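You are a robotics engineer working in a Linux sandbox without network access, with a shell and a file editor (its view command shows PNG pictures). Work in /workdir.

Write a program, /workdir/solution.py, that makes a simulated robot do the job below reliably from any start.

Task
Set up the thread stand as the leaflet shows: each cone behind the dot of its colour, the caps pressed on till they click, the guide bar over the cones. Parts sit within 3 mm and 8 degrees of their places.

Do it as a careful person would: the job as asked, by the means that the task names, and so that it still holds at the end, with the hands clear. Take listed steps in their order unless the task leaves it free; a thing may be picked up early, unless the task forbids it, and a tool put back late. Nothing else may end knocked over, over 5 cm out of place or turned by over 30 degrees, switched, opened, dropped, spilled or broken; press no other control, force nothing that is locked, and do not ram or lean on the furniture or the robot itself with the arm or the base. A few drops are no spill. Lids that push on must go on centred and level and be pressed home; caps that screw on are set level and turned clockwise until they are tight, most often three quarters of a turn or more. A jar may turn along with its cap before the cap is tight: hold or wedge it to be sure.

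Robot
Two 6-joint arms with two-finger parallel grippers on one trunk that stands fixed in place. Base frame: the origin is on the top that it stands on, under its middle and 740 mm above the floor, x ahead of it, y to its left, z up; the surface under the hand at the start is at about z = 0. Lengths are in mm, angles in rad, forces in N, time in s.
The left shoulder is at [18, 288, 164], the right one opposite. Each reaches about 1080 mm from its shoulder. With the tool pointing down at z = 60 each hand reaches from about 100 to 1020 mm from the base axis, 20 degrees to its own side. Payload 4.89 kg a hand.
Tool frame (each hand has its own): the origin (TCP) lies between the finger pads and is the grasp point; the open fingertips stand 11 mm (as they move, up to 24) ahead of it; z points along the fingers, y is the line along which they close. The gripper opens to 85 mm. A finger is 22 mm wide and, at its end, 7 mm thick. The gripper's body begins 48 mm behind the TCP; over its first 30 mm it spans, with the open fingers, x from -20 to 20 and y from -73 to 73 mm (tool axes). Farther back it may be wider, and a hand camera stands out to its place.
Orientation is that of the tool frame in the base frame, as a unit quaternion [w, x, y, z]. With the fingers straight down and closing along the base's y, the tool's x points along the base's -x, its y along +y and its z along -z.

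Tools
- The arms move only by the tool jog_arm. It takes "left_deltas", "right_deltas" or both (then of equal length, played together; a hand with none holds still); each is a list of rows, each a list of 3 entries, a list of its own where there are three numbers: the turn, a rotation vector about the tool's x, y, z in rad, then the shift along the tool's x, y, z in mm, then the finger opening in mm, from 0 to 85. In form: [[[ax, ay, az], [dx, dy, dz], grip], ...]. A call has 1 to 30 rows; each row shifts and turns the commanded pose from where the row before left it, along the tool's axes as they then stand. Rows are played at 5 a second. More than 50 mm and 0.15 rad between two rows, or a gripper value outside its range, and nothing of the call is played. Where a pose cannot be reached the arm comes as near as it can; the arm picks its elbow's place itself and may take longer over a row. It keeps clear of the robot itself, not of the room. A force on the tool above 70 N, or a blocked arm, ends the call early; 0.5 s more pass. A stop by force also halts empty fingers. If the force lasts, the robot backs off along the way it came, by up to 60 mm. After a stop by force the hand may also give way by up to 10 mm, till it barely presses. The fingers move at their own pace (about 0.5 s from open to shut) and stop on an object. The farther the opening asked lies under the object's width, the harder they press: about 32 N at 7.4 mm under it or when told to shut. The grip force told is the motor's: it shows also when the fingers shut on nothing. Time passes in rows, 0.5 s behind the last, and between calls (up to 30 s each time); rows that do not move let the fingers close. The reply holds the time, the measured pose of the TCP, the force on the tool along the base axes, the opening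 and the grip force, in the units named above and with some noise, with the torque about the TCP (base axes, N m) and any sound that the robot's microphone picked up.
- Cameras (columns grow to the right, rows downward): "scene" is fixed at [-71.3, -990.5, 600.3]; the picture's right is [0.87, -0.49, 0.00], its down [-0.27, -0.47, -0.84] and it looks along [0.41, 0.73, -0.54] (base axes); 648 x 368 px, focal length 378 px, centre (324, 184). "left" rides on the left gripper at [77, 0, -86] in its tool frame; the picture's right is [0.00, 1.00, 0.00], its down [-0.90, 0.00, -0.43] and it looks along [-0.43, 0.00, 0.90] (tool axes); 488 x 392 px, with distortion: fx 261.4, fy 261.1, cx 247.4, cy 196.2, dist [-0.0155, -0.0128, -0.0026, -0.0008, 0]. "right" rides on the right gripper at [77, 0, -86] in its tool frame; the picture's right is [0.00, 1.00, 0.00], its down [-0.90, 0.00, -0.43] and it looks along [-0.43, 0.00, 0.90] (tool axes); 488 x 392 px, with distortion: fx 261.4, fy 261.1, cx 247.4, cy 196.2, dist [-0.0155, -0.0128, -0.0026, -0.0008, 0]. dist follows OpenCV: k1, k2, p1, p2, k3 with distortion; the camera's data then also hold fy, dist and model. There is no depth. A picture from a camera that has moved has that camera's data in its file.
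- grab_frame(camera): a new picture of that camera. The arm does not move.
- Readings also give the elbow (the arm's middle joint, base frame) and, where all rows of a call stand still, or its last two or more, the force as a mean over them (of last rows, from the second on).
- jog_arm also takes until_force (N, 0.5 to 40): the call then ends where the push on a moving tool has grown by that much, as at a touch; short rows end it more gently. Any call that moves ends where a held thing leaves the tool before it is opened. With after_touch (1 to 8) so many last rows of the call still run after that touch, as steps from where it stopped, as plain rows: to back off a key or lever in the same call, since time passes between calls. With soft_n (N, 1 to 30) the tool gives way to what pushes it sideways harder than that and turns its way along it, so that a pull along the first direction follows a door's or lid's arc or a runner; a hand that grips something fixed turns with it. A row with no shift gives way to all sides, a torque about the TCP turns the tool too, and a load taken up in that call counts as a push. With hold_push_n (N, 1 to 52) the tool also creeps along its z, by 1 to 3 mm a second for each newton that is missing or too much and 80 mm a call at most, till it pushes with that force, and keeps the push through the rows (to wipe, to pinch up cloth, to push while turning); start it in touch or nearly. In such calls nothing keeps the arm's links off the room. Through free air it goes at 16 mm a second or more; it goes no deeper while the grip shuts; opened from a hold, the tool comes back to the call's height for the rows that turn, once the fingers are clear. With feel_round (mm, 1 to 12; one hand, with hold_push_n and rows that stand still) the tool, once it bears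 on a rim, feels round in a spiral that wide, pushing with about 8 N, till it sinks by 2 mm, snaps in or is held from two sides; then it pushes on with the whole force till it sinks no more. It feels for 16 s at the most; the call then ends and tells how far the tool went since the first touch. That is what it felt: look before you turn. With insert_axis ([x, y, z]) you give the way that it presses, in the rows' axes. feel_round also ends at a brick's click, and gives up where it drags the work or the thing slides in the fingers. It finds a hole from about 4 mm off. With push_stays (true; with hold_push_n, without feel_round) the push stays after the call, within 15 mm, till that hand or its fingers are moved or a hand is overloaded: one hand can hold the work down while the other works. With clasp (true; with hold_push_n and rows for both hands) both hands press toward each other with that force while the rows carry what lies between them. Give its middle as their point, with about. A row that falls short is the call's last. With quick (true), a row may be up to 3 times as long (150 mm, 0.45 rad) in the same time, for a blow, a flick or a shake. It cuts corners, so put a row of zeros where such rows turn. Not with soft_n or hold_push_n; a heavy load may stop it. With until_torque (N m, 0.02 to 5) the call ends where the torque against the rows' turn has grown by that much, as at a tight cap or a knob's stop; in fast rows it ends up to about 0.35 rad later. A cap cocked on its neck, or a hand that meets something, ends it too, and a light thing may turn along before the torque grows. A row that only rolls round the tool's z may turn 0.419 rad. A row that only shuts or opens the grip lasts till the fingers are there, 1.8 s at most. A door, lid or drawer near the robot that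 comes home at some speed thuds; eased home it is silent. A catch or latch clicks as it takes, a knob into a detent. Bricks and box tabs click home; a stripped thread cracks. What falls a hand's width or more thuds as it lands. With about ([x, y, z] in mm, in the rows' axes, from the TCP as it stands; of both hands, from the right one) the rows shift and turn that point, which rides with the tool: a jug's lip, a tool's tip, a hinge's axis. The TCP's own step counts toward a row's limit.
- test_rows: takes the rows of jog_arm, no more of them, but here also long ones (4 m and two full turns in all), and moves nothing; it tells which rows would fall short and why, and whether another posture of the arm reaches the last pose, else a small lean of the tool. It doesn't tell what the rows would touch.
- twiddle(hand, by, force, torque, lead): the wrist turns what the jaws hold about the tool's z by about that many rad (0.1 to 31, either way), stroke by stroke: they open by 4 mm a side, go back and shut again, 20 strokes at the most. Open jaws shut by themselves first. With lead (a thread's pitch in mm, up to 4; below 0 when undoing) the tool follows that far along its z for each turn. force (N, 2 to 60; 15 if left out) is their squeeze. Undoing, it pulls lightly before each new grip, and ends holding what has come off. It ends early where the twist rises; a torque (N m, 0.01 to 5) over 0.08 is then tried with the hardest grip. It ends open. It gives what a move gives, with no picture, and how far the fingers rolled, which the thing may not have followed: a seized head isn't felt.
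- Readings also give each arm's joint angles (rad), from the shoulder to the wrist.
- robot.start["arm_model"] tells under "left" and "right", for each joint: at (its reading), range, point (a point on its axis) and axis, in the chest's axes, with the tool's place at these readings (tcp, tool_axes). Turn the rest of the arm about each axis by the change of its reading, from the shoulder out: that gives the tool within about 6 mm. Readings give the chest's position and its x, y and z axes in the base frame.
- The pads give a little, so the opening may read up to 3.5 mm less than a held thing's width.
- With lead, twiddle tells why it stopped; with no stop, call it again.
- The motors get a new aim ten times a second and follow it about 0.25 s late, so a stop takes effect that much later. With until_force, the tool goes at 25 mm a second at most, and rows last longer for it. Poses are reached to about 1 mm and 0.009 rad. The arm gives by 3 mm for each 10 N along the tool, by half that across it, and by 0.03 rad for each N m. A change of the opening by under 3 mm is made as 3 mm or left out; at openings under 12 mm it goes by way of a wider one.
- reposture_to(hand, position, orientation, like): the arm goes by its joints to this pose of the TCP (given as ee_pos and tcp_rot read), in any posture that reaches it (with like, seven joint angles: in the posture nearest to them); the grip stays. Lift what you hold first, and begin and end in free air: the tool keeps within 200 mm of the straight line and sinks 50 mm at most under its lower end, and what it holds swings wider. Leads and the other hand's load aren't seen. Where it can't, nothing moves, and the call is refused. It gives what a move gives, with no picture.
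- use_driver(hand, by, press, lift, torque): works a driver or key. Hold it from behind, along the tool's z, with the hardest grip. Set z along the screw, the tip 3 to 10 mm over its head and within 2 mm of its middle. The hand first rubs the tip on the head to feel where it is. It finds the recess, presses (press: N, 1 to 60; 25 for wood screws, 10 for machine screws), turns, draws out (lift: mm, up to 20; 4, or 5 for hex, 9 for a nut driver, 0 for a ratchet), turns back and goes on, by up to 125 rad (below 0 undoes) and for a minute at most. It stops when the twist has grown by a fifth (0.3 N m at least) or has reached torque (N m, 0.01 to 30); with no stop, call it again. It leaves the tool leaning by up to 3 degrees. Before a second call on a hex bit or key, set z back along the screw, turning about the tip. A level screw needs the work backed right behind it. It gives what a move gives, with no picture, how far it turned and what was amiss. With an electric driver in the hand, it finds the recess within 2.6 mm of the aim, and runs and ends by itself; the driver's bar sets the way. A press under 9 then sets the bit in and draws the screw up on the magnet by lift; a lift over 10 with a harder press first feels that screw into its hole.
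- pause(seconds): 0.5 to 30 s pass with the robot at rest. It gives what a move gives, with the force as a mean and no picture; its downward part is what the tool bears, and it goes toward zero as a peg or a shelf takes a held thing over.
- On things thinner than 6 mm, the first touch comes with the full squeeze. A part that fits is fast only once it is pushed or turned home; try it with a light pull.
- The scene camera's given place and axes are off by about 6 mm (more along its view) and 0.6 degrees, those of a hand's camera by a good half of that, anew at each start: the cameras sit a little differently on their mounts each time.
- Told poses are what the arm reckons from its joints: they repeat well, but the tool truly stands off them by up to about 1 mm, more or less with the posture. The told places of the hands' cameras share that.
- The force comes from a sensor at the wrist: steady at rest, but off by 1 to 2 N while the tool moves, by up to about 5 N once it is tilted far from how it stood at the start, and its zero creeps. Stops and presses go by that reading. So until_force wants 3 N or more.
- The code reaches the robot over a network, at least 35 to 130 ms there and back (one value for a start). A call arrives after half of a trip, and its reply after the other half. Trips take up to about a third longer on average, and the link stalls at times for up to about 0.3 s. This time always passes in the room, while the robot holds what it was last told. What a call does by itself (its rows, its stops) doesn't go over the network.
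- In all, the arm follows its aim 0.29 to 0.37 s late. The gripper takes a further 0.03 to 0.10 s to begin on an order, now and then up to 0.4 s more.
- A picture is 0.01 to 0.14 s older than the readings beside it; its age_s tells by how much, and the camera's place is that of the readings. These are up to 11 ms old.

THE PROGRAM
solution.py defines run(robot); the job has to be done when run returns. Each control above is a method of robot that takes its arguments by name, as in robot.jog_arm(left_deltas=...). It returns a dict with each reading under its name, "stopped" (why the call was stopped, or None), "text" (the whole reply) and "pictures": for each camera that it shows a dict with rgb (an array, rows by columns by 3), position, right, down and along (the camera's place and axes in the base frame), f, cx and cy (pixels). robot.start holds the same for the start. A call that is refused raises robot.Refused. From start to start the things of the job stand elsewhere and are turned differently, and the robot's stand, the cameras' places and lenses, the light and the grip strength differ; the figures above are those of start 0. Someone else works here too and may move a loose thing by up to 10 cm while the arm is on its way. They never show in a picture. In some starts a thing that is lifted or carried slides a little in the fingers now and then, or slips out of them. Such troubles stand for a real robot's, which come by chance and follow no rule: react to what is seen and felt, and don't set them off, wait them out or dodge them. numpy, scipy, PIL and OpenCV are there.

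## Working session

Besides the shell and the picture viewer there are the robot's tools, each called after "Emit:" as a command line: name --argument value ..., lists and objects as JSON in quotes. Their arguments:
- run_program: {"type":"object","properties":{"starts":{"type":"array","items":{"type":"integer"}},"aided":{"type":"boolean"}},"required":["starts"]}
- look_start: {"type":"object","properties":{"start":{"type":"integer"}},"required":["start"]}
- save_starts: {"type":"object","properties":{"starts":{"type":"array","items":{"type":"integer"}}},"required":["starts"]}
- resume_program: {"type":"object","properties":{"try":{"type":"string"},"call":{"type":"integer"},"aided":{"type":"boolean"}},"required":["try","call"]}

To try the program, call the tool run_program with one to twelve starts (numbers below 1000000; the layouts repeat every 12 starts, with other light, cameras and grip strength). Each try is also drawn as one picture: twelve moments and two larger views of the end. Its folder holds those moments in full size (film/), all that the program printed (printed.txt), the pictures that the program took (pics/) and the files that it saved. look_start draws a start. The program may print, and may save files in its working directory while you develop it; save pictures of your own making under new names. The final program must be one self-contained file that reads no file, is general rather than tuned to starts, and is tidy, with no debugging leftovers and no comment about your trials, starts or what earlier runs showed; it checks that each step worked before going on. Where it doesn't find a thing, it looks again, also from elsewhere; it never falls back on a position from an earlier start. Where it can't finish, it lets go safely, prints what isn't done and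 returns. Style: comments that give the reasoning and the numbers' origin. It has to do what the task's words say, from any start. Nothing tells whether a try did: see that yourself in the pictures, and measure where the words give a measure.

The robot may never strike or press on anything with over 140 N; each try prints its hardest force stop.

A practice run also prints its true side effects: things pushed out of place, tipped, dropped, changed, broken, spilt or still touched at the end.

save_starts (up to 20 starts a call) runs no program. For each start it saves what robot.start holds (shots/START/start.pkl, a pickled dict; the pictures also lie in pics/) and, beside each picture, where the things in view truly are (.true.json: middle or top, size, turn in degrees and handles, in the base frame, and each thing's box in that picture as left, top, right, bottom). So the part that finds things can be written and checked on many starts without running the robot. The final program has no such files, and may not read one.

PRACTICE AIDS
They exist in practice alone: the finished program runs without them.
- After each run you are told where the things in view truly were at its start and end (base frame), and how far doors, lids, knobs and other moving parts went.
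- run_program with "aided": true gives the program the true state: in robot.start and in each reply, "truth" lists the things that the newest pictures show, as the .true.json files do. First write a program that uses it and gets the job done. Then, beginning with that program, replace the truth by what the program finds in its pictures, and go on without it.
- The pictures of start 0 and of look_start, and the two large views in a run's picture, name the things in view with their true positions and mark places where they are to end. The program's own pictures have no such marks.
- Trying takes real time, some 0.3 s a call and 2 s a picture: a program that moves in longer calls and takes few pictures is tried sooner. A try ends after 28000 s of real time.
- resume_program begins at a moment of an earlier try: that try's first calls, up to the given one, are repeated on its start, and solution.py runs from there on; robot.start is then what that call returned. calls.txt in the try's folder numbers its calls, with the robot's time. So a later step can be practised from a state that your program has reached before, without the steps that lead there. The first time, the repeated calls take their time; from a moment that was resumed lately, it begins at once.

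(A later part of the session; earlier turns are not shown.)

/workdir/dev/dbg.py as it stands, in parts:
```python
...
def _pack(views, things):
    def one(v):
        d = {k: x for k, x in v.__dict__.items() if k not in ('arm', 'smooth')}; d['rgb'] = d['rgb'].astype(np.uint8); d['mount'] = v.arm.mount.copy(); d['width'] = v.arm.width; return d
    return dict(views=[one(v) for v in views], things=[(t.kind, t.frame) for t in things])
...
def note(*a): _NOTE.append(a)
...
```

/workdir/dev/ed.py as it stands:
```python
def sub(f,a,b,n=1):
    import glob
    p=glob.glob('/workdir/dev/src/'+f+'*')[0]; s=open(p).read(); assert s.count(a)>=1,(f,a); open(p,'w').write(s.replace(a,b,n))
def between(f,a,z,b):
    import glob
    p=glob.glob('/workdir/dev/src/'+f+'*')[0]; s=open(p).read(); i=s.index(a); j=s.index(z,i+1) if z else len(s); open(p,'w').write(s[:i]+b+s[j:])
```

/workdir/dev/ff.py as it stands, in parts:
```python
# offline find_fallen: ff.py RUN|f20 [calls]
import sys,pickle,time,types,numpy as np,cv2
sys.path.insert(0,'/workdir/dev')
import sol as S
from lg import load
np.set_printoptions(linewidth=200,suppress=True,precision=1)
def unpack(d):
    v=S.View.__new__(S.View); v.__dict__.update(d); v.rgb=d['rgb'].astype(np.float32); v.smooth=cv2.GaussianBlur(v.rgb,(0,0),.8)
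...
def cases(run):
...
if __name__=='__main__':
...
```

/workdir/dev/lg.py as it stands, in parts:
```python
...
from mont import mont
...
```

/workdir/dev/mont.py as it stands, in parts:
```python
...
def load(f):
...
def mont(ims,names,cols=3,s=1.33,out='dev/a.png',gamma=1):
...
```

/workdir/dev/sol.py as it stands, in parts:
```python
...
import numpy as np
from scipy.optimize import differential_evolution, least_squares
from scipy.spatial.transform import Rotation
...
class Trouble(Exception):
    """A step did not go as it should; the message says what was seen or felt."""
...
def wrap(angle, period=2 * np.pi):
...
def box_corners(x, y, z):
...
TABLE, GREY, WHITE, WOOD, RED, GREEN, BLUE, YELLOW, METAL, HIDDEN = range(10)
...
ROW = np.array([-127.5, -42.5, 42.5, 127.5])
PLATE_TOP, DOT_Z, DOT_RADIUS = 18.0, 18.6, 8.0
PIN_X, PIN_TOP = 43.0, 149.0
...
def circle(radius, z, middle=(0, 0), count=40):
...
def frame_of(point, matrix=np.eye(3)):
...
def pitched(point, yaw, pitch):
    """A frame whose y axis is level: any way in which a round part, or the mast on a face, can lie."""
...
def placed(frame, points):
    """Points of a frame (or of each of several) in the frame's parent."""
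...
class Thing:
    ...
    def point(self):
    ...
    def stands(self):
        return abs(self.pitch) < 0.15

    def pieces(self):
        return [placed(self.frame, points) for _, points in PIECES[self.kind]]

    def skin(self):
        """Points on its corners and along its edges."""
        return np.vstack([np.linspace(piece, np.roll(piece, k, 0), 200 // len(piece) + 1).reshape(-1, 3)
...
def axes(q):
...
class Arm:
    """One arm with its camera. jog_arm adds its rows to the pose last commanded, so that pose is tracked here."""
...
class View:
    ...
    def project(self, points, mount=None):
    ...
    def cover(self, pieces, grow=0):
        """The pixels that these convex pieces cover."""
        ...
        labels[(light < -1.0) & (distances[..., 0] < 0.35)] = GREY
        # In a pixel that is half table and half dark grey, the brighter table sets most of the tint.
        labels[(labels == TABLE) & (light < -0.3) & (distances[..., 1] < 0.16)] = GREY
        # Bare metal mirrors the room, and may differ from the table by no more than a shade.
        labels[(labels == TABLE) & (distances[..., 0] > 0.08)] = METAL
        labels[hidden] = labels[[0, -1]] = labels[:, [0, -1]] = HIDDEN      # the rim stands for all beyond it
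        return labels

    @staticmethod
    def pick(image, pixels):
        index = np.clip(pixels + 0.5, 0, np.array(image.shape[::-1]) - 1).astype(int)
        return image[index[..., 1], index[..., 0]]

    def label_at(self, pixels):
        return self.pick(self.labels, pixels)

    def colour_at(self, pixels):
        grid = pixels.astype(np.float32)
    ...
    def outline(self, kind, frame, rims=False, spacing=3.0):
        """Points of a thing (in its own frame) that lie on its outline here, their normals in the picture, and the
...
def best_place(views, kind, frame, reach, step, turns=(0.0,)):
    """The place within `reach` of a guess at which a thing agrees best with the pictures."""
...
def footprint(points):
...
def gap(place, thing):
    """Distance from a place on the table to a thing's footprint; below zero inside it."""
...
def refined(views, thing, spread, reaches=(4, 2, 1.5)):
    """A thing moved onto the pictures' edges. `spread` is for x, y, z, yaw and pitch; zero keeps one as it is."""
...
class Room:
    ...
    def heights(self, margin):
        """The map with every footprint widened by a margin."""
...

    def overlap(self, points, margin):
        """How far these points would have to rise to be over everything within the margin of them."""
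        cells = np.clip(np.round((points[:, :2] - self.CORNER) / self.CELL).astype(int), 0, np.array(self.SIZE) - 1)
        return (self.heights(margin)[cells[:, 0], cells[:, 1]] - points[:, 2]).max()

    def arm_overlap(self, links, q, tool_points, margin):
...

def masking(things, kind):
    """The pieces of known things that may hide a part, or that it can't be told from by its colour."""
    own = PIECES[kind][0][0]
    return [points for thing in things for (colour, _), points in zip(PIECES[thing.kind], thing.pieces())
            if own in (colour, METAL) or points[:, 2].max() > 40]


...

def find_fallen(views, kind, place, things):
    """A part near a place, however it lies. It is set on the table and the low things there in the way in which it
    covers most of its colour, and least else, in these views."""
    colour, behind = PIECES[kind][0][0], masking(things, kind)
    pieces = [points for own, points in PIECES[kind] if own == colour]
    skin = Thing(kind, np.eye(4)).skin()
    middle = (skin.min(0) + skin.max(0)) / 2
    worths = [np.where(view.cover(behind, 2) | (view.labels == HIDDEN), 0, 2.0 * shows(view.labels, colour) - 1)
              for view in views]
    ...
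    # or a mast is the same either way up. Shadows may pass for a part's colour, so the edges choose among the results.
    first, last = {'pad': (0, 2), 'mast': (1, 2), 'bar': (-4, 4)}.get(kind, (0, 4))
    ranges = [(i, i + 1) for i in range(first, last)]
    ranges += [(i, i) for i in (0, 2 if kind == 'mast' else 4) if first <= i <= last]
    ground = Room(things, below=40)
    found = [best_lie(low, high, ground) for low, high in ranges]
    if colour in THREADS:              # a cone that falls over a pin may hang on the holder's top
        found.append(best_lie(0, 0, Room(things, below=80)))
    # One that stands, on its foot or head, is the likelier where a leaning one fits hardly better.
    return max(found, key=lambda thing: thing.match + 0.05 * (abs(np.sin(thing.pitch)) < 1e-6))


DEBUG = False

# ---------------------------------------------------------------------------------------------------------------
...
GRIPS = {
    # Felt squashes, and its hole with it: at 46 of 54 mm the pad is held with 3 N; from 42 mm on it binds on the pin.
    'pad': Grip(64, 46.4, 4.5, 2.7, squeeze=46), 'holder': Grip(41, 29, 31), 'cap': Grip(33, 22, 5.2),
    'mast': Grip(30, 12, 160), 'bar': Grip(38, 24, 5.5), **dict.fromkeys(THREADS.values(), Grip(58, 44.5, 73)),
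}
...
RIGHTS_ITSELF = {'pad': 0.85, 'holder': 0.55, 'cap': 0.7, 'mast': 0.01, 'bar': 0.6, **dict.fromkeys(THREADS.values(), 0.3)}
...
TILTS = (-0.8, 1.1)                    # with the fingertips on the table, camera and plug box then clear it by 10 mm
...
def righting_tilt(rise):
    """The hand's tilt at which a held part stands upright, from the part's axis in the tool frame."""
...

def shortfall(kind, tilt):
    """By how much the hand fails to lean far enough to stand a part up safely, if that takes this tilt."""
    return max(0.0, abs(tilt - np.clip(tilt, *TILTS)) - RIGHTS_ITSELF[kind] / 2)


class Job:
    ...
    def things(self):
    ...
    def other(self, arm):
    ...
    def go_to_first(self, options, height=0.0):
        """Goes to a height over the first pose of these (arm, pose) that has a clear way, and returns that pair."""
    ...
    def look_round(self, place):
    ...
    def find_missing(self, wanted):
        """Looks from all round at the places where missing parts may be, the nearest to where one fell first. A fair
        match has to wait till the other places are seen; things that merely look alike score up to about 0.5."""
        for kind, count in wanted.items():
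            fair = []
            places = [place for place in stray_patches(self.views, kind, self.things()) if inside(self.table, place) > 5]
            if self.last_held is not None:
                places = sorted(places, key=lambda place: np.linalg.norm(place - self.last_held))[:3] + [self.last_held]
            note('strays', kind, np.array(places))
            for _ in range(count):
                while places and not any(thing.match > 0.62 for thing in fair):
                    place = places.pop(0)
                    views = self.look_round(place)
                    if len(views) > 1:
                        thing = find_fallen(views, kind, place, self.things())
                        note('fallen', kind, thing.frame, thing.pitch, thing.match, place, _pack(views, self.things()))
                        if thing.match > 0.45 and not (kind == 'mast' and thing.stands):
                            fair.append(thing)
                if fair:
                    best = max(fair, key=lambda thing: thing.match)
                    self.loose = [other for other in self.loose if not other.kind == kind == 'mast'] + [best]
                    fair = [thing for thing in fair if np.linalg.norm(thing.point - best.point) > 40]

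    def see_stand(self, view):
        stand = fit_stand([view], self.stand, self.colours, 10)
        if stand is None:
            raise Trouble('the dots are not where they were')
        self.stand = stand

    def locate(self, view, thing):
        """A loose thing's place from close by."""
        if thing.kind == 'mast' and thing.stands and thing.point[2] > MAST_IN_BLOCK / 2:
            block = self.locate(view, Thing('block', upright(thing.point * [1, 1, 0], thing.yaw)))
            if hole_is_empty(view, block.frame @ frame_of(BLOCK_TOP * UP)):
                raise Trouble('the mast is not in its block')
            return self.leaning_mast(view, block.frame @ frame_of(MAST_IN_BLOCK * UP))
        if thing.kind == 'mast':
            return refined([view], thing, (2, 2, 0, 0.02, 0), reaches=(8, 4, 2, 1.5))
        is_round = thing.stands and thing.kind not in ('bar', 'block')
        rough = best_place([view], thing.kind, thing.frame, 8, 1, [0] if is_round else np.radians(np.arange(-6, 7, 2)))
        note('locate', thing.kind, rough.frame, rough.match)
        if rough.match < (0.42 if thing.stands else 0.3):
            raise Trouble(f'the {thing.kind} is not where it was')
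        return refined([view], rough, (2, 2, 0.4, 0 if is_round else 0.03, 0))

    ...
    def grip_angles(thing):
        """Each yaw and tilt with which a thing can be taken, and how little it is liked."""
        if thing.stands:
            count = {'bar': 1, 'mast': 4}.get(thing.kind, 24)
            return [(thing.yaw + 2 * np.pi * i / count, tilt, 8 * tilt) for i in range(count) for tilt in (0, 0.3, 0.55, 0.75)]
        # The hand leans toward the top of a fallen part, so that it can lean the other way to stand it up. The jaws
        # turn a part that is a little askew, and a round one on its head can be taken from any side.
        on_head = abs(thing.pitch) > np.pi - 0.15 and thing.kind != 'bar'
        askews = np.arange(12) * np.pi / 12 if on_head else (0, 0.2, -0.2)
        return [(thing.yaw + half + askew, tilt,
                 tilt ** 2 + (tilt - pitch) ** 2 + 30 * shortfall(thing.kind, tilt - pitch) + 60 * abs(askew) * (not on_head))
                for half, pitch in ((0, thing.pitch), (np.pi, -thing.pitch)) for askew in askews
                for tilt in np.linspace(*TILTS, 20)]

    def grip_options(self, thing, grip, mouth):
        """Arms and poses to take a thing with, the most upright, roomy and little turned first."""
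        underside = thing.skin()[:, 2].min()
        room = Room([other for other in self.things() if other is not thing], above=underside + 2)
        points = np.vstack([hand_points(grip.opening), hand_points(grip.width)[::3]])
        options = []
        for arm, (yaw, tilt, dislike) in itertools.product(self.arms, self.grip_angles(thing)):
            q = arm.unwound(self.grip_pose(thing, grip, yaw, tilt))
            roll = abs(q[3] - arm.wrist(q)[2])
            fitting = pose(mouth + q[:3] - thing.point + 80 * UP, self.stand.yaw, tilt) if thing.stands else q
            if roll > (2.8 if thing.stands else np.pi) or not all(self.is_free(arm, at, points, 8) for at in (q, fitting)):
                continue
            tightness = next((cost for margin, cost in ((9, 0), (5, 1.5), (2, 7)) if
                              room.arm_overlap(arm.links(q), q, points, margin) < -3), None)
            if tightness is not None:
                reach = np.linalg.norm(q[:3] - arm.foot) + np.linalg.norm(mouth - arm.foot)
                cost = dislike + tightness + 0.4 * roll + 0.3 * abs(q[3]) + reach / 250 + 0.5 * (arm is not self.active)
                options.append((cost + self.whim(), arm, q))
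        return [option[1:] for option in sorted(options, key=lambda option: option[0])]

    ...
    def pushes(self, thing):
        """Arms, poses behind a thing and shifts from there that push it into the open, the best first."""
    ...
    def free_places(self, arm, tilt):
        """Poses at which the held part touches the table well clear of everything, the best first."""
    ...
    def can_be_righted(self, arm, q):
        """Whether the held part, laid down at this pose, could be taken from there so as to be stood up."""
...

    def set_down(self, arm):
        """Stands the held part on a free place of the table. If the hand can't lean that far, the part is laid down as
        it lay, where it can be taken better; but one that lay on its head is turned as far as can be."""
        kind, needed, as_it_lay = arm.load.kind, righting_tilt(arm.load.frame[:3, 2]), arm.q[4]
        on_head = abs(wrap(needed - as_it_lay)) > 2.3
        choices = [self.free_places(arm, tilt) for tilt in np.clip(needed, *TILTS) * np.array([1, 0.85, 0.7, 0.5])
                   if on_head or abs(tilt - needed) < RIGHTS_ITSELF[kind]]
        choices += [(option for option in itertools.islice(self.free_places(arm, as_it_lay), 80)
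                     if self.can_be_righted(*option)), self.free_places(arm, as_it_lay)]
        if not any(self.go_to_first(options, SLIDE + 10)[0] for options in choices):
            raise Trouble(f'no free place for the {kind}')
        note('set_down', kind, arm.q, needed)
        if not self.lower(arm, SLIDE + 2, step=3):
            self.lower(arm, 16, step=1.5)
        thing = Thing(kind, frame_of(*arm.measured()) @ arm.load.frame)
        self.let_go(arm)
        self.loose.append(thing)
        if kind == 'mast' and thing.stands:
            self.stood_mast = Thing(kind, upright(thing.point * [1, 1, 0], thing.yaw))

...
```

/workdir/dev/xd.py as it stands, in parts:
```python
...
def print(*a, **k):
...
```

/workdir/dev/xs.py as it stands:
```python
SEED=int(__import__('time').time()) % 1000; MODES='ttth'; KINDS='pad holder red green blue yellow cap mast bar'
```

```bash
cd /workdir/dev; cat > /tmp/n1.py <<'E'
import sys; sys.path.insert(0,'/workdir/dev')
from ff import *
L=load('029_start53')
class R: start=L['start']
for n,k,kw,r,notes in L['log']:
  for t in notes:
    if t[0]=='fallen' and n in (590,775,946):
        j=S.Job(R); T=[S.Thing(*u) for u in t[6]['things']]; j.stand=T[0]; j.loose=T[1:]; th=S.Thing(t[1],t[2]); j.loose.append(th); j.active=j.arms[0]
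        j.table=S.footprint(np.array([(0,-650),(700,-650),(700,550),(0,550)]))
        inv=np.linalg.inv(j.stand.frame); print(n,S.placed(inv,th.point),[(x.kind,S.placed(inv,x.point).round()) for x in T[1:] if np.linalg.norm(x.point-th.point)<150])
        t0=time.time(); P=j.pushes(th); print(len(P),f'{time.time()-t0:.0f}s')
        for a,q,s in P[:3]:
            moved=S.Thing(th.kind,S.frame_of(s*(1-8/np.linalg.norm(s)))@th.frame); j.loose[-1]=moved
            print('  ',a.hand,q,inv[:3,:3]@s,len(j.grip_options(moved,S.GRIPS['pad'],j.stand.point+[43,0,149]))); j.loose[-1]=th
E
python /tmp/n1.py
```

```text
590 [57.3 92.4 18.3] [('pad', array([ 43., -42.,  18.]))]
98 1s
   left [354.   89.7  45.9  -3.    0.8] [38. -0.  0.] 46
   right [354.   89.7  45.9   3.3   0.8] [38. -0.  0.] 46
   left [474.4 104.6  46.8  -3.   -0.7] [-58.   0.   0.] 23
775 [48.7 81.3 18.5] [('pad', array([ 43., -43.,  18.])), ('bar', array([-84.,  36.,   1.]))]
104 1s
   left [467.4  92.8  46.7  -3.   -0.7] [-58.  -0.   0.] 38
   right [467.4  92.8  46.7   3.3  -0.7] [-58.  -0.   0.] 38
   left [347.   77.8  45.9  -3.    0.8] [48. -0.  0.] 49
946 [40.8 84.3 17.8] [('pad', array([ 43., -43.,  18.])), ('bar', array([-84.,  37.,   0.]))]
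127 2s
   left [338.6  79.3  45.7  -3.    0.8] [58.  0.  0.] 44
   right [338.6  79.3  45.7   3.3   0.8] [58.  0.  0.] 44
   left [460.7  94.4  45.7   0.1   0.8] [-48.   0.   0.] 41
```

```bash
cd /workdir/dev; echo "SEED=int(__import__('time').time()) % 1000; MODES='tth'; KINDS='cap mast bar'" > xs.py; ./build.sh dev/xs.py dev/xd.py
```

```text
(no output)
```

Emit:
run_program --starts '[60,61,62]' --aided true

```text
start 60: the program ran to its end; ended at 1621 s after 1287 calls; force stops 0; side effects: none; picture: runs/030_start60/film.png
truly, at the start (base frame, mm): thread stand base middle [367.0, -152.0, 74.0], turned -89.0 degrees; felt pad middle [329.0, 262.0, 5.0], turned -35.0 degrees; cone holder middle [168.0, -341.0, 24.0], turned -46.0 degrees; yellow thread cone middle [427.0, -454.0, 53.0], turned -82.0 degrees; felt pad middle [269.0, 72.0, 5.0], turned -94.0 degrees; cone holder middle [209.0, -501.0, 24.0], turned 82.0 degrees; green thread cone middle [433.0, 90.0, 53.0], turned -98.0 degrees; felt pad middle [520.0, 9.0, 5.0], turned -113.0 degrees; cone holder middle [518.0, -214.0, 24.0], turned 158.0 degrees; red thread cone middle [485.0, -336.0, 53.0], turned -86.0 degrees; felt pad middle [282.0, 380.0, 5.0], turned -13.0 degrees; cone holder middle [234.0, -661.0, 24.0], turned -59.0 degrees; blue thread cone middle [509.0, 205.0, 53.0], turned 41.0 degrees; square mast middle [557.0, -550.0, 111.0], turned -121.0 degrees; thread guide bar middle [197.0, -147.0, 13.0], turned -78.0 degrees; spool cap middle [339.0, 181.0, 8.0], turned -88.0 degrees
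truly, at the end (base frame, mm): thread stand base middle [367.0, -152.0, 74.0], turned -89.0 degrees; felt pad middle [358.0, -110.0, 22.0], turned -37.0 degrees; yellow thread cone middle [356.0, -23.0, 83.0], turned -65.0 degrees; felt pad middle [359.0, -194.0, 22.0], turned -133.0 degrees; green thread cone middle [358.0, -109.0, 83.0], turned -127.0 degrees; felt pad middle [361.0, -279.0, 22.0], turned -138.0 degrees; red thread cone middle [360.0, -194.0, 83.0], turned -85.0 degrees; felt pad middle [356.0, -25.0, 22.0], turned -16.0 degrees; blue thread cone middle [361.0, -280.0, 83.0], turned 54.0 degrees; square mast middle [557.0, -550.0, 111.0], turned -121.0 degrees; thread guide bar middle [197.0, -147.0, 13.0], turned -78.0 degrees; spool cap middle [372.0, 21.0, 26.0], turned -54.0 degrees; spool cap middle [360.0, -194.0, 145.0], turned 69.0 degrees; spool cap middle [394.0, -63.0, 31.0], turned 46.0 degrees; spool cap middle [362.0, -279.0, 145.0], turned -117.0 degrees; mast holder middle [557.0, -551.0, 18.0], turned -121.0 degrees
Not done: the cap could not be fitted. Still to fit: cap, cap, mast, bar
cpu 137

start 61: the program ran to its end; ended at 2599 s after 1978 calls; force stops 0; side effects: none; picture: runs/030_start61/film.png
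truly, at the start (base frame, mm): thread stand base middle [356.0, 100.0, 74.0], turned -91.0 degrees; felt pad middle [253.0, 482.0, 5.0], turned -179.0 degrees; cone holder middle [306.0, -405.0, 24.0], turned 149.0 degrees; yellow thread cone middle [418.0, -219.0, 53.0], turned -114.0 degrees; felt pad middle [351.0, 496.0, 5.0], turned 3.0 degrees; cone holder middle [113.0, 1.0, 24.0], turned -65.0 degrees; green thread cone middle [469.0, 330.0, 53.0], turned -4.0 degrees; felt pad middle [511.0, 243.0, 5.0], turned -28.0 degrees; cone holder middle [246.0, -249.0, 24.0], turned -95.0 degrees; red thread cone middle [487.0, -25.0, 53.0], turned -170.0 degrees; blue thread cone middle [478.0, 434.0, 53.0], turned -143.0 degrees; square mast middle [355.0, -318.0, 111.0], turned -99.0 degrees; thread guide bar middle [222.0, 139.0, 13.0], turned 91.0 degrees; spool cap middle [258.0, 359.0, 8.0], turned -124.0 degrees; spool cap middle [331.0, -221.0, 8.0], turned -125.0 degrees; spool cap middle [376.0, 346.0, 8.0], turned -89.0 degrees
truly, at the end (base frame, mm): 
Not done: the cap could not be fitted. Still to fit: cap, cap, mast, bar
cpu 299

start 62: the program ran to its end; ended at 1961 s after 1543 calls; force stops 0; side effects: none; picture: runs/030_start62/film.png
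truly, at the start (base frame, mm): thread stand base middle [385.0, -100.0, 74.0], turned -97.0 degrees; felt pad middle [338.0, 287.0, 5.0], turned -4.0 degrees; yellow thread cone middle [524.0, -378.0, 53.0], turned -74.0 degrees; felt pad middle [545.0, 342.0, 5.0], turned 83.0 degrees; cone holder middle [382.0, -600.0, 24.0], turned 108.0 degrees; green thread cone middle [501.0, 139.0, 53.0], turned -80.0 degrees; felt pad middle [216.0, 361.0, 5.0], turned -27.0 degrees; cone holder middle [157.0, -282.0, 24.0], turned 22.0 degrees; red thread cone middle [425.0, -373.0, 53.0], turned -80.0 degrees; cone holder middle [568.0, -470.0, 24.0], turned 87.0 degrees; blue thread cone middle [479.0, 239.0, 53.0], turned -146.0 degrees; square mast middle [395.0, -510.0, 111.0], turned -98.0 degrees; thread guide bar middle [233.0, -58.0, 13.0], turned -91.0 degrees; spool cap middle [251.0, 174.0, 8.0], turned -109.0 degrees; spool cap middle [210.0, -389.0, 8.0], turned -125.0 degrees; spool cap middle [362.0, 191.0, 8.0], turned -118.0 degrees
truly, at the end (base frame, mm): thread stand base middle [385.0, -100.0, 74.0], turned -97.0 degrees; felt pad middle [371.0, -142.0, 22.0], turned -16.0 degrees; cone holder middle [391.0, 28.0, 50.0], turned -97.0 degrees; yellow thread cone middle [390.0, 28.0, 83.0], turned -80.0 degrees; felt pad middle [382.0, -58.0, 22.0], turned 79.0 degrees; green thread cone middle [381.0, -58.0, 83.0], turned -72.0 degrees; felt pad middle [392.0, 26.0, 22.0], turned 8.0 degrees; red thread cone middle [372.0, -141.0, 83.0], turned -71.0 degrees; felt pad middle [362.0, -226.0, 22.0], turned 48.0 degrees; blue thread cone middle [362.0, -228.0, 83.0], turned 163.0 degrees; square mast middle [395.0, -510.0, 111.0], turned -98.0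 degrees; spool cap middle [382.0, -57.0, 145.0], turned 16.0 degrees; spool cap middle [329.0, -256.0, 26.0], turned -130.0 degrees; spool cap middle [372.0, -142.0, 145.0], turned -130.0 degrees; spool cap middle [362.0, -226.0, 145.0], turned -48.0 degrees; mast holder middle [395.0, -510.0, 18.0], turned -98.0 degrees
Not done: the cap could not be fitted. Still to fit: cap, mast, bar
cpu 216
```

```bash
cd /workdir/dev; python fv.py 030 2>&1 | sed 's/ ERR [^)]*//g' | cut -c1-800
```

```text
== 030_start60
363 blue out of the fingers: (414 z52 p-0 m0.78)
427 blue out of the fingers: (478 z52 p-0 m0.77)
587 cap dropped t: (637 z7 p-0 m0.93)
673 cap dropped t: (728 z8 p180 m0.12) (740 z44 p-0 m0.00)
778 cap dropped t: (830 z18 p50 m0.15) (842 z44 p-0 m0.00) 842[no cap is to be seen] (891 z8 p180 m0.12) (903 z24 p-0 m0.00) 903[no cap is to be seen] (952 z6 p-0 m0.13) (964 z24 p-0 m0.00) 964[no cap is to be seen] (1013 z18 p49 m0.17) (1025 z24 p-0 m0.00) 1025[no cap is to be seen] (1074 z17 p47 m0.17) (1086 z44 p-0 m0.00) 1086[no cap is to be seen] (1133 z24 p-0 m0.00) 1133[no cap is to be seen] (1180 z24 p-0 m0.00) 1180[no cap is to be seen] (1227 z44 p-0 m0.00) 1227[no cap is to be seen] (1274 z8 p180 m0.14) (1286 z44 p-0 m0.00) 1286[no cap is to be seen]
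== 030_start61
80 pad out of the fingers: (131 z5 p-0 m0.94) 207[the pad is not where it was] (255 z27 p89 m0.19) (262 z4 p-0 m0.93)
509 cap dropped t: (563 z9 p180 m0.83) 568[the right arm fell short of its aim] (619 z9 p180 m0.83) 627[the left arm fell short of its aim] (676 z9 p180 m0.83) taken down 1.1/2.3 (739 z9 p180 m0.82) taken down -0.8/-2.0 (799 z8 p180 m0.80) taken down 1.1/2.3 (860 z9 p180 m0.79) taken down -0.8/-2.0 (920 z8 p180 m0.55) 954[the right arm fell short of its aim] (1012 z8 p180 m0.53) 1044[the right arm fell short of its aim] (1105 z18 p93 m0.43)
1143 cap dropped t: (1194 z9 p180 m0.82) (1206 z44 p-0 m0.00) taken down 1.1/2.3 (1269 z10 p180 m0.84) (1290 z21 p-0 m0.00) taken down 1.1/2.4 (1353 z9 p180 m0.81) (1374 z21 p-0 m0.00) taken
1388 cap out of the fingers: (1439 z8 p-0 m0.95) (1448 z9 p-0 m0.00)
1496 cap dropped t: (1558 z35 p49 m0.39) 1558[no cap is to be seen] (1607 z36 p86 m0.38) 1607[no cap is to be seen] (1663 z31 p119 m0.45) 1673[the fingers shut to 0.0 mm on the cap] (1724 z44 p-0 m0.00) 1724[no cap is to be seen] (1781 z34 p41 m0.22) 1781[no cap is to be seen] (1830 z44 p-0 m0.00) 1830[no cap is to be seen] (1879 z52 p108 m0.21) 1879[no cap is to be seen] (1928 z56 p85 m0.20) 1928[no cap is to be seen] (1977 z44 p-0 m0.00) 1977[no cap is to be seen]
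== 030_start62 138[the pad is not where it was] (181 z27 p87 m0.43) (193 z58 p44 m0.11) (201 z4 p-0 m0.88)
529 cap dropped t: (584 z8 p-0 m0.91)
635 cap dropped t: (689 z45 p-0 m0.00)
727 cap dropped t: (779 z10 p180 m0.82) (793 z42 p-0 m0.00) (805 z34 p-0 m0.00) taken down -0.8/-2.0 (871 z9 p180 m0.82) (883 z21 p-0 m0.00) taken down -0.8/-2.0 (950 z9 p180 m0.81) (962 z21 p-0 m0.00) taken down -0.8/-2.0 (1028 z8 p-0 m0.93) (1040 z21 p-0 m0.00) 1062[no cap is to be seen] (1112 z49 p132 m0.08) (1124 z44 p-0 m0.00) 1124[no cap is to be seen] (1174 z42 p-0 m0.00) (1186 z44 p-0 m0.00) 1186[no cap is to be seen] (1235 z49 p136 m0.07) (1247 z44 p-0 m0.00) 1247[no cap is to be seen] (1294 z44 p-0 m0.00) 1294[no cap is to be seen] (1341 z44 p-0 m0.00) 1341[no cap is to be seen] (1388 z45 p-0 m0.00) 1388[no cap is to be seen] (1435 z44 p-0 m0.00) 1435[no cap is to be seen] (1482 z44 p-0 m0.00) 1482[no cap is to be seen] (1530 z55 p74 m0.09) (1542 z44 p-0 m0.00) 1542[no cap is to 
```

```bash
cd /workdir/dev; python tr.py 030_start61 564 568 -v | cut -c1-420 | tail -4;  python tr.py 030_start61 950 954 -v | cut -c1-420 | tail -3; python lg.py 030_start60 4 0.8 729-740 1018-1025; 
```

```text
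566   # locate cap [279.6 -103.0 17.0 lean -0.0 -0.0] 0.76
566 t744 r 1 g 48 [ 279.7 -112.9   88.7] w 48.0 gf 0.1 F [ 1.7 -1.   0.1] 
567 t746 r 12 g 48 [ 279.5 -112.8   45.9] w 48.0 gf 0.1 F [ 1.6 -1.5 -0.6] 
568   # trouble cap the right arm fell short of its aim
953   # locate cap [126.1 -353.9 16.3 lean 0.0 0.0] 0.89
953 t1275 r 1 g 48 [ 139.4 -343.4   96. ] w 48.4 gf 0.1 F [ 0.5  2.1 -1.3] 
954   # trouble cap the right arm fell short of its aim
```

View /workdir/dev/a.png

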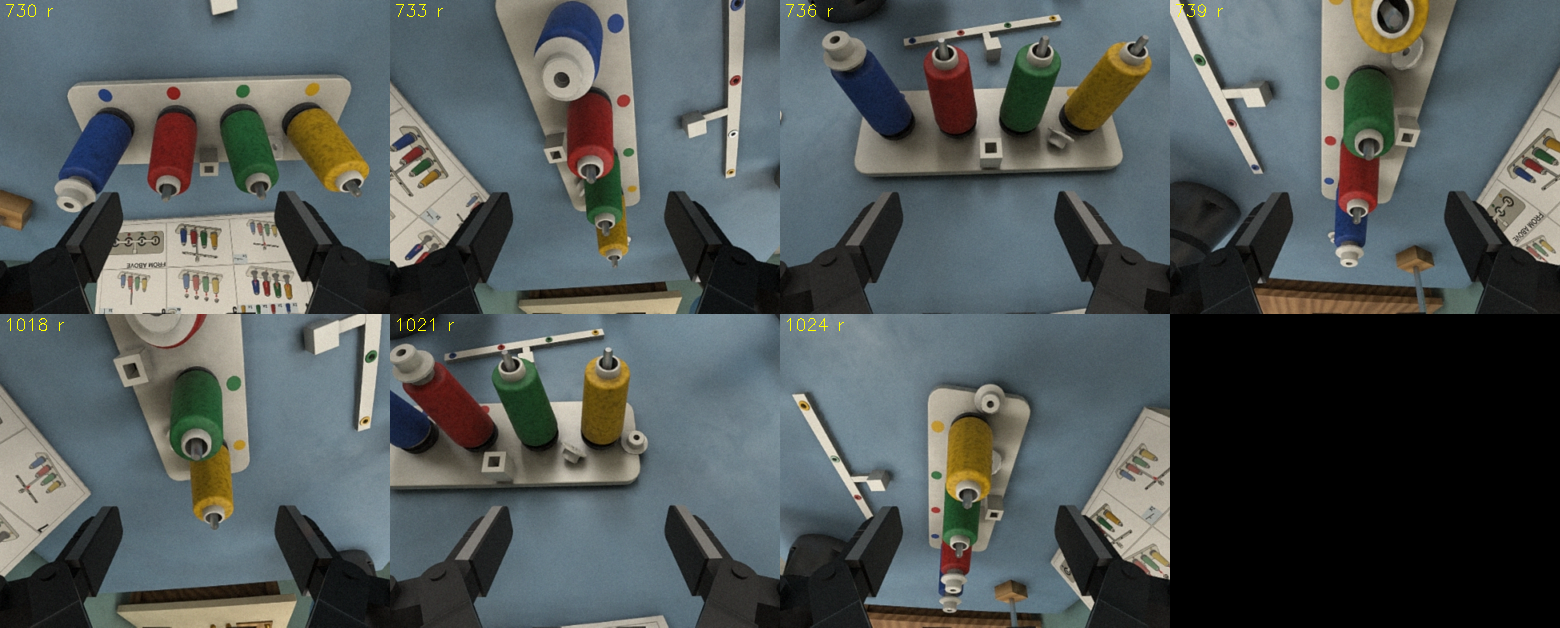

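```bash
cd /workdir/dev; cat > /tmp/q.py <<'E'
import sys; sys.path.insert(0,'/workdir/dev')
from vw import *
from scipy.spatial.transform import Rotation
L=load('030_start61')
for n,k,kw,r,notes in L['log']:
    if n in (564,566,567,624,625,626,951,953,1043) and k=='jog_arm':
        h='left' if 'left_deltas' in kw else 'right'; a=S.Arm(types.SimpleNamespace(start=r),h)
        rows=np.array([x[1] for x in kw[h+'_deltas']]).sum(0)
        print(n,h,a.q,a.axes@rows,r[h+'_joint angles'],'|',[l for l in r['text'].split('\n') if not any(l.startswith(w) for w in('left_','right_','t:','chest'))][:3])
E
python /tmp/q.py | cut -c1-520
```

```text
564 right [ 279.9 -114.2  104.     1.7   -0.7] [-216.27   62.42  -47.65] [0.068, -0.307, 0.0, 2.656, 2.292, 0.867, -1.649] | ["right joints allow a turn about the tool's z of: [4.712, -1.396]"]
566 right [ 279.7  -112.9    88.7     1.59   -0.7 ] [ -0.88   1.41 -15.23] [0.073, -0.269, 0.0, 2.73, 2.503, 0.871, -1.501] | ["right joints allow a turn about the tool's z of: [4.538, -1.571]"]
567 right [ 279.5  -112.8    45.9     1.59   -0.7 ] [ -0.03   0.13 -55.13] [0.075, -0.037, 0.0, 2.787, 2.793, 0.871, -1.501] | ["right hand out of reach, approached as far as the arm can: row 10 (row 10: the arm would meet the robot's body; short by 3.0 mm and 0.0 rad)", "right joints allow a turn about the tool's z of: [4.538, -1.571]"]
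625 left [ 278.3  -114.4    87.7     1.42   -0.8 ] [ -1.08   2.16 -14.9 ] [1.121, 0.735, 0.0, 1.251, 1.279, 1.986, 2.7] | ["left joints allow a turn about the tool's z of: [5.76, -0.349]"]
626 left [ 278.2  -114.2    53.3     1.42   -0.8 ] [ -0.08   0.17 -55.04] [1.121, 0.771, 0.0, 1.283, 1.349, 1.988, 2.697] | ['left hand out of reach, approached as far as the arm can: row 9 (row 9: the arm would meet the other arm; short by 5.0 mm and 0.0 rad)', "left joints allow a turn about the tool's z of: [5.585, -0.349]"]
951 right [ 139.   -343.5    98.6     0.75    1.1 ] [  -5.7  -241.11   86.28] [0.326, -0.031, 0.0, 2.445, 1.353, 1.939, -0.204] | ["right joints allow a turn about the tool's z of: [0.0, -0.698]"]
953 right [ 139.4  -343.4    96.      0.75    1.1 ] [ -0.85   2.01 -15.14] [0.333, -0.024, 0.0, 2.447, 1.365, 1.941, -0.202] | ["right hand out of reach, approached as far as the arm can: row 1 (row 1: the arm would meet the robot's body; short by 13.0 mm and 0.035 rad)", "right joints allow a turn about the tool's z of: [0.0, -0.873]"]
1043 right [ 136.4  -341.9    96.9     0.91    1.1 ] [ -1.07   2.27 -15.07] [0.442, -0.03, 0.0, 2.452, 1.37, 1.979, -0.225] | ["right hand out of reach, approached as far as the arm can: row 1 (row 1: the arm would meet the robot's body; short by 14.0 mm and 0.07 rad)", "right joints allow a turn about the tool's z of: [0.0, -0.698]"]
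```

```bash
cd /workdir/dev; cat > /tmp/p.py <<'E'
import sys; sys.path.insert(0,'/workdir/dev')
from ed import *
sub('55',"DEBUG = False\n",'''def find_cap_on_plate(views, things):
    """A cap on the plate is white on white and shows by its edges alone, so each way of lying is tried at each place.
    The first of the things is the stand."""
    stand, ground, skin = things[0], Room(things, below=40), Thing('cap', np.eye(4)).skin()[::8]
    known = [piece for thing in things for piece in thing.pieces()][1:]
    known += [placed(stand.frame, circle(DOT_RADIUS, DOT_Z, (0, y))) for y in ROW]
    slopes = []
    for view in views:
        plate = stand.pieces()[0]
        rim = view.cover([plate], 2) & (cv2.erode(view.cover([plate[plate[:, 2] > 9]]).astype(np.uint8), np.ones((5, 5))) == 0)
        grey = cv2.GaussianBlur(view.smooth.mean(2), (0, 0), 0.7)
        slopes.append((np.gradient(grey)[::-1], ~(view.cover(known, 2) | rim | (view.labels == HIDDEN))))
    lies = [(0, 0), (0, np.pi), *itertools.product(np.arange(16) * np.pi / 8, (0.4, 0.8, 1.2, 1.7, LYING, 2.7))]
    tile, guesses = box_corners(*[np.arange(-20, 21, 2.5)] * 2, (0,)), []
    for corner, (yaw, pitch) in itertools.product(box_corners((8, 51, 94), np.arange(-149, 150, 42.5), (0,)), lies):
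        frames = np.repeat(pitched(placed(stand.frame, corner), yaw, pitch)[None], len(tile), 0)
        frames[:, :3, 3] += tile @ stand.frame[:3, :3].T
        frames[:, 2, 3] += ground.overlaps(placed(frames, skin), 0).max(1)
        good, seen = 0, 0
        for view, (slope, shown) in zip(views, slopes):
            points, normals, _ = view.outline('cap', frames[len(tile) // 2], rims=True, spacing=5)
            pixels = view.project(placed(frames, points))
            across = np.abs(view.pick(slope[0], pixels) * normals[:, 0] + view.pick(slope[1], pixels) * normals[:, 1])
            visible = view.pick(shown, pixels)
            good, seen = good + (visible * np.minimum(across / 5, 1)).sum(1), seen + visible.sum(1)
        scores = good / (seen + 60)
        guesses.append(Thing('cap', frames[scores.argmax()], scores.max()))
    return sorted(guesses, key=lambda thing: -thing.match)


DEBUG = False
''')
sub('55',"def masking","""LYING = 2.1                            # the pitch of a cap on its side; little more, and it tips onto its head


def masking""")
sub('50','''    def overlap(self, points, margin):
        """How far these points would have to rise to be over everything within the margin of them."""
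        cells = np.clip(np.round((points[:, :2] - self.CORNER) / self.CELL).astype(int), 0, np.array(self.SIZE) - 1)
        return (self.heights(margin)[cells[:, 0], cells[:, 1]] - points[:, 2]).max()
''','''    def overlap(self, points, margin):
        """How far a set of points (or each of several) would have to rise to be over everything within the margin."""
        cells = np.clip(np.round((points[..., :2] - self.CORNER) / self.CELL).astype(int), 0, np.array(self.SIZE) - 1)
        return (self.heights(margin)[cells[..., 0], cells[..., 1]] - points[..., 2]).max(-1)
''')
sub('55',"ground.overlaps(placed(frames, skin), 0).max(1)","ground.overlap(placed(frames, skin), 0)")
E
python /tmp/p.py; ./build.sh; cat > /tmp/c1.py <<'E'
import sys; sys.path.insert(0,'/workdir/dev')
from ff import *
run=sys.argv[1]; C={n:(V,T) for n,kind,place,V,T in cases(run)}
for grp in sys.argv[2:]:
    ns=[int(x) for x in grp.split('+')]; V=sum([C[n][0] for n in ns],[]); T=C[ns[0]][1]
    t0=time.time(); G=S.find_cap_on_plate(V,T); print(run,grp,len(V),f'{time.time()-t0:.0f}s'); seen=[]
    for g in G:
        c=S.placed(g.frame,(0,0,8))
        if sum(np.linalg.norm(c-s)<20 for s in seen)>=2: continue
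        seen.append(c); r=S.refined(V,g,(2,2,1.5,.15,.15*(abs(np.sin(g.pitch))>1e-6)))
        print('  ',c,f'p{np.degrees(g.pitch):.0f} {g.match:.2f} ->',S.placed(r.frame,(0,0,8)),f'p{np.degrees(r.pitch):.0f} {r.match:.2f}')
        if len(seen)>5: break
E
(python /tmp/c1.py 030_start62 1112+1124 > /tmp/o1 &) ; python /tmp/c1.py 030_start60 740+842; sleep 5; cat /tmp/o1
```

```text
030_start60 740+842 8 48s
   [392.8 -63.   31. ] p120 0.57 -> [393.  -62.9  31.7] p121 0.51
   [396.7 -62.5  35.1] p46 0.57 -> [396.9 -62.7  36.5] p45 0.32
   [412.7 -69.8  31. ] p120 0.47 -> [413.1 -70.5  30.1] p123 0.37
   [374.3  19.1  29.2] p23 0.45 -> [372.7  20.7  27.4] p10 0.49
   [368.8  18.9  30.4] p23 0.45 -> [369.4  18.8  27.6] p26 0.41
   [413.5 -75.2  35.2] p97 0.45 -> [412.9 -74.4  34.2] p98 0.30
030_start62 1112+1124 7 41s
   [ 328.9 -259.1   24.1] p-0 0.49 -> [ 328.6 -256.5   26.8] p-0 0.55
   [ 326.  -248.4   29.8] p155 0.48 -> [ 326.7 -247.9   30.4] p162 0.34
   [ 343.  -264.9   29.8] p155 0.42 -> [ 342.5 -265.2   27.4] p150 0.29
   [ 326.4 -239.2   37.1] p69 0.40 -> [ 326.4 -240.1   37.1] p72 0.34
   [424.5 -48.4  35.2] p46 0.40 -> [425.2 -46.2  34.7] p39 0.30
   [424.6 -53.1  35.2] p46 0.39 -> [426.  -53.5  31.8] p46 0.40
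```

```bash
cd /workdir/dev; (python /tmp/c1.py 030_start61 1607+1663 > /tmp/o1 &) ; python /tmp/c1.py 030_start60 1013+1025; sleep 5; cat /tmp/o1; python - <<'E'
from lg import *
L=load('030_start61')
print(sorted({(tuple(np.round(u['centre']).tolist()),u['tilt']) for n,k,kw,r,nt in L['log'] if n>1500 for u in r.get('truth',[]) if u['name']=='spool cap'}))
E
```

```text
030_start60 1013+1025 8 46s
   [371.6  19.9  27.3] p23 0.52 -> [372.   21.1  26.6] p1 0.68
   [368.8  18.9  30.3] p23 0.50 -> [369.4  18.5  27.5] p27 0.52
   [397.2 -60.2  34.9] p46 0.49 -> [398.6 -61.5  37.2] p39 0.32
   [396.9 -64.9  34.9] p46 0.49 -> [398.7 -64.5  34.5] p51 0.35
   [416.8 -70.   35. ] p97 0.40 -> [416.  -70.1  32.4] p108 0.34
   [415.4 -74.7  30.9] p120 0.40 -> [415.  -72.3  31.3] p116 0.37
030_start61 1607+1663 8 47s
   [415.2 223.7  23.8] p-0 0.66 -> [416.4 224.1  26.5] p-0 0.78
   [415.1 226.5  30.2] p23 0.63 -> [416.4 224.2  26.7] p1 0.79
   [384.7  -8.7  36.7] p69 0.45 -> [381.6  -9.3  37. ] p69 0.27
   [379.3  -5.1  36.7] p69 0.42 -> [377.9  -6.2  38.6] p62 0.24
   [392.6 158.4  34.9] p46 0.42 -> [391.4 157.6  33.5] p38 0.28
   [386.4 214.2  36.7] p69 0.42 -> [385.8 214.9  39. ] p72 0.26
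[((345.0, -28.0, 145.0), 0), ((347.0, 57.0, 145.0), 0), ((409.0, 222.0, 26.0), 0), ((416.0, 225.0, 26.0), 0)]
```

```bash
cd /workdir/dev; cat > /tmp/p.py <<'E'
import sys; sys.path.insert(0,'/workdir/dev')
from ed import *
between('55',"def find_cap_on_plate","DEBUG = False",'''def find_cap_on_plate(views, stand, others):
    """A cap on the plate is white on white and shows by its edges alone, so each way of lying is tried at each place."""
    ground, skin = Room([stand, *others], below=40), Thing('cap', np.eye(4)).skin()[::8]
    plate, *known = [piece for thing in (stand, *others) for piece in thing.pieces()]
    known += [placed(stand.frame, circle(DOT_RADIUS, DOT_Z, (0, y))) for y in ROW]
    slopes = []                        # of each view's brightness, and where no known edge accounts for them
    for view in views:
        rim = view.cover([plate], 2) & ~binary_erosion(view.cover([plate[plate[:, 2] > PLATE_TOP / 2]]), iterations=2)
        slopes.append((*np.gradient(cv2.GaussianBlur(view.smooth.mean(2), (0, 0), 0.7)),
                       ~(view.cover(known, 2) | rim | (view.labels == HIDDEN))))
    lies = [(0, 0), (0, np.pi), *itertools.product(np.arange(16) * np.pi / 8, (0.4, 0.8, 1.2, 1.7, LYING, 2.7))]
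    # An outline changes with the direction of view, so it is worked out anew for each tile of 42 by 42 mm.
    tile, guesses = box_corners(*[np.arange(-20, 21, 2.5)] * 2, (0,)), []
    for middle, lie in itertools.product(box_corners((8, 51, 94), np.arange(-149, 150, 42.5), (0,)), lies):
        frames = np.repeat(pitched((0, 0, 0), *lie)[None], len(tile), 0)
        frames[:, :3, 3] = placed(stand.frame, middle + tile)
        frames[:, 2, 3] += ground.overlap(placed(frames, skin), 0)
        good = seen = 0
        for view, (down, right, shown) in zip(views, slopes):
            points, normals, _ = view.outline('cap', frames[len(tile) // 2], rims=True, spacing=5)
            pixels = view.project(placed(frames, points))
            across = np.abs(view.pick(right, pixels) * normals[:, 0] + view.pick(down, pixels) * normals[:, 1])
            visible = view.pick(shown, pixels)
            good, seen = good + (visible * np.minimum(across / 5, 1)).sum(1), seen + visible.sum(1)
        scores = good / (seen + 60)
        guesses.append(Thing('cap', frames[scores.argmax()], scores.max()))
    return likeliest(refined(views, guess, (2, 2, 1.5, 0.15, 0.15 * (not guess.is_level)))
                     for guess in sorted(guesses, key=lambda guess: -guess.match)[:30])


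''')
sub('55','''    # One that stands, on its foot or head, is the likelier where a leaning one fits hardly better.
    return max(found, key=lambda thing: thing.match + 0.05 * (abs(np.sin(thing.pitch)) < 1e-6))
''','''    return likeliest(found)
''')
sub('55',"def find_fallen",'''def likeliest(fits):
    """One that stands, on its foot or head, is the likelier where a leaning one fits hardly better."""
    return max(fits, key=lambda thing: thing.match + 0.05 * (abs(np.sin(thing.pitch)) < 1e-6))


def find_fallen''')
sub('00',"from scipy.optimize","from scipy.ndimage import binary_erosion\nfrom scipy.optimize")
sub('05','''        return abs(self.pitch) < 0.15
''','''        return abs(self.pitch) < 0.15

    @property
    def is_level(self):
        """On its foot or on its head."""
        return abs(np.sin(self.pitch)) < 0.15
''')
between('60',"                if fair:\n                    best","    def see_stand",'''                if kind == 'cap' and not any(thing.match > 0.62 for thing in fair):
                    views = [view for y in (-85, 85) for view in self.look_round(placed(self.stand.frame, (PIN_X, y, 0))[:2])]
                    fair.append(find_cap_on_plate(views, self.stand, self.things()[1:]))
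                    note('fallen', kind, fair[-1].frame, fair[-1].pitch, fair[-1].match, self.stand.point[:2], _pack(views, self.things()))
                best = max(fair, key=lambda thing: thing.match, default=None)
                if best is None or best.match < 0.45:
                    break
                self.loose = [other for other in self.loose if not other.kind == kind == 'mast'] + [best]
                fair = [thing for thing in fair if np.linalg.norm(thing.point - best.point) > 40]

''')
sub('60',"if thing.match > 0.45 and not (kind == 'mast' and thing.stands):","if not (kind == 'mast' and thing.stands):")
between('60',"        is_round = thing.stands and","    @staticmethod\n    def leaning_mast",'''        is_round = thing.is_level and thing.kind not in ('bar', 'block')
        spread = (2, 2, 0.4, 0 if is_round else 0.03, 0)
        if thing.kind == 'cap' and gap(thing.point[:2], self.stand) < 15:       # white on white
            return refined([view], thing, spread)
        rough = best_place([view], thing.kind, thing.frame, 8, 1, [0] if is_round else np.radians(np.arange(-6, 7, 2)))
        note('locate', thing.kind, rough.frame, rough.match)
        if rough.match < (0.42 if thing.stands else 0.3):
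            raise Trouble(f'the {thing.kind} is not where it was')
        return refined([view], rough, spread)

''')
between('60',"        # The hand leans toward the top of a fallen","    def grip_options",'''        # The hand leans toward the top of a fallen part, so that it can lean the other way to stand it up. The jaws
        # turn a part that is a little askew, and a round one on its head can be taken from any side.
        any_side = thing.is_level and thing.kind != 'bar'
        askews = np.arange(12) * np.pi / 12 if any_side else (0, 0.2, -0.2)
        change = thing.pitch - np.copysign(LYING, thing.pitch) * needs_two_turns(thing.kind, thing.pitch)
        return [(thing.yaw + half + askew, tilt,
                 tilt ** 2 + (tilt - pitch) ** 2 + 30 * shortfall(thing.kind, tilt - pitch) + 60 * abs(askew) * (not any_side))
                for half, pitch in ((0, change), (np.pi, -change)) for askew in askews
                for tilt in np.linspace(*TILTS, 20)]

''')
sub('60',"def shortfall(","""def needs_two_turns(kind, pitch):
    \"\"\"The hand can't lean far enough to stand up a part that is on its head; that one is laid on its side first.\"\"\"
    return abs(wrap(pitch)) > LYING + 0.2 and kind != 'bar'


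def shortfall(""")
between('60',"    def set_down(self, arm):","        if not any(self.go_to_first(options",'''    def set_down(self, arm):
        """Stands the held part on a free place of the table. If the hand can't lean that far, the part is laid on its
        side where it can be taken better."""
        kind, needed, lying = arm.load.kind, righting_tilt(arm.load.frame[:3, 2]), arm.q[4]
        if needs_two_turns(kind, lying - needed):
            lying = min(wrap(needed + LYING), wrap(needed - LYING), key=lambda tilt: abs(tilt - np.mean(TILTS)))
        choices = [self.free_places(arm, tilt) for tilt in np.clip(needed, *TILTS) * np.array([1, 0.85, 0.7, 0.5])
                   if abs(tilt - needed) < RIGHTS_ITSELF[kind] or kind == 'bar']
        choices += [(option for option in itertools.islice(self.free_places(arm, lying), 80)
                     if self.can_be_righted(*option)), self.free_places(arm, lying)]
''')
E
python /tmp/p.py; ./build.sh;  cat > /tmp/c1.py <<'E'
import sys; sys.path.insert(0,'/workdir/dev')
from ff import *
run=sys.argv[1]; C={n:(V,T) for n,kind,place,V,T in cases(run)}
for grp in sys.argv[2:]:
    ns=[int(x) for x in grp.split('+')]; V=sum([C[n][0] for n in ns],[]); T=C[ns[0]][1]
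    t0=time.time(); r=S.find_cap_on_plate(V,T[0],T[1:]); print(run,grp,len(V),f'{time.time()-t0:.0f}s',S.placed(r.frame,(0,0,8)),f'p{np.degrees(r.pitch):.0f} {r.match:.2f}')
    if r.match>.45: r=S.find_cap_on_plate(V,T[0],T[1:]+[r]); print('    then',S.placed(r.frame,(0,0,8)),f'p{np.degrees(r.pitch):.0f} {r.match:.2f}')
E
(python /tmp/c1.py 030_start62 1112+1124 > /tmp/o1 &) ; python /tmp/c1.py 030_start60 1013+1025; sleep 5; cat /tmp/o1
```

```text
030_start60 1013+1025 8 52s [372.   21.1  26.7] p1 0.69
    then [403.2 -63.1  25.6] p-0 0.35
030_start62 1112+1124 7 49s [ 328.6 -256.5   26.8] p-0 0.55
    then [442.6 -64.4  33.7] p108 0.45
```

```bash
cd /workdir/dev; cat > /tmp/v3.py <<'E'
import sys; sys.path.insert(0,'/workdir/dev')
from ff import *
from mont import mont
ims=[]
for run,want in (('029_start54',2579),('030_start61',676)):
  for n,k,kw,r,notes in load(run)['log']:
    for t in notes:
        if t[0]=='fallen' and n==want:
            for d in t[6]['views']:
                v=unpack(d); im=v.rgb.astype(np.uint8); c=v.project(S.placed(t[2],(0,0,8))).astype(int); s=6
                x0,y0=max(0,c[0]-30),max(0,c[1]-30); cr=cv2.resize(im[y0:y0+60,x0:x0+60],None,fx=s,fy=s,interpolation=cv2.INTER_CUBIC)
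                pts,_,_=v.outline('cap',t[2],rims=True,spacing=2)
                for p in v.project(S.placed(t[2],pts)): cv2.circle(cr,tuple(((p-(x0,y0)+.5)*s).astype(int)),1,(255,0,0),-1)
                ims.append(cr)
mont(ims,['']*len(ims),4,1,'/workdir/dev/a.png')
E
python /tmp/v3.py
```

```text
(no output)
```

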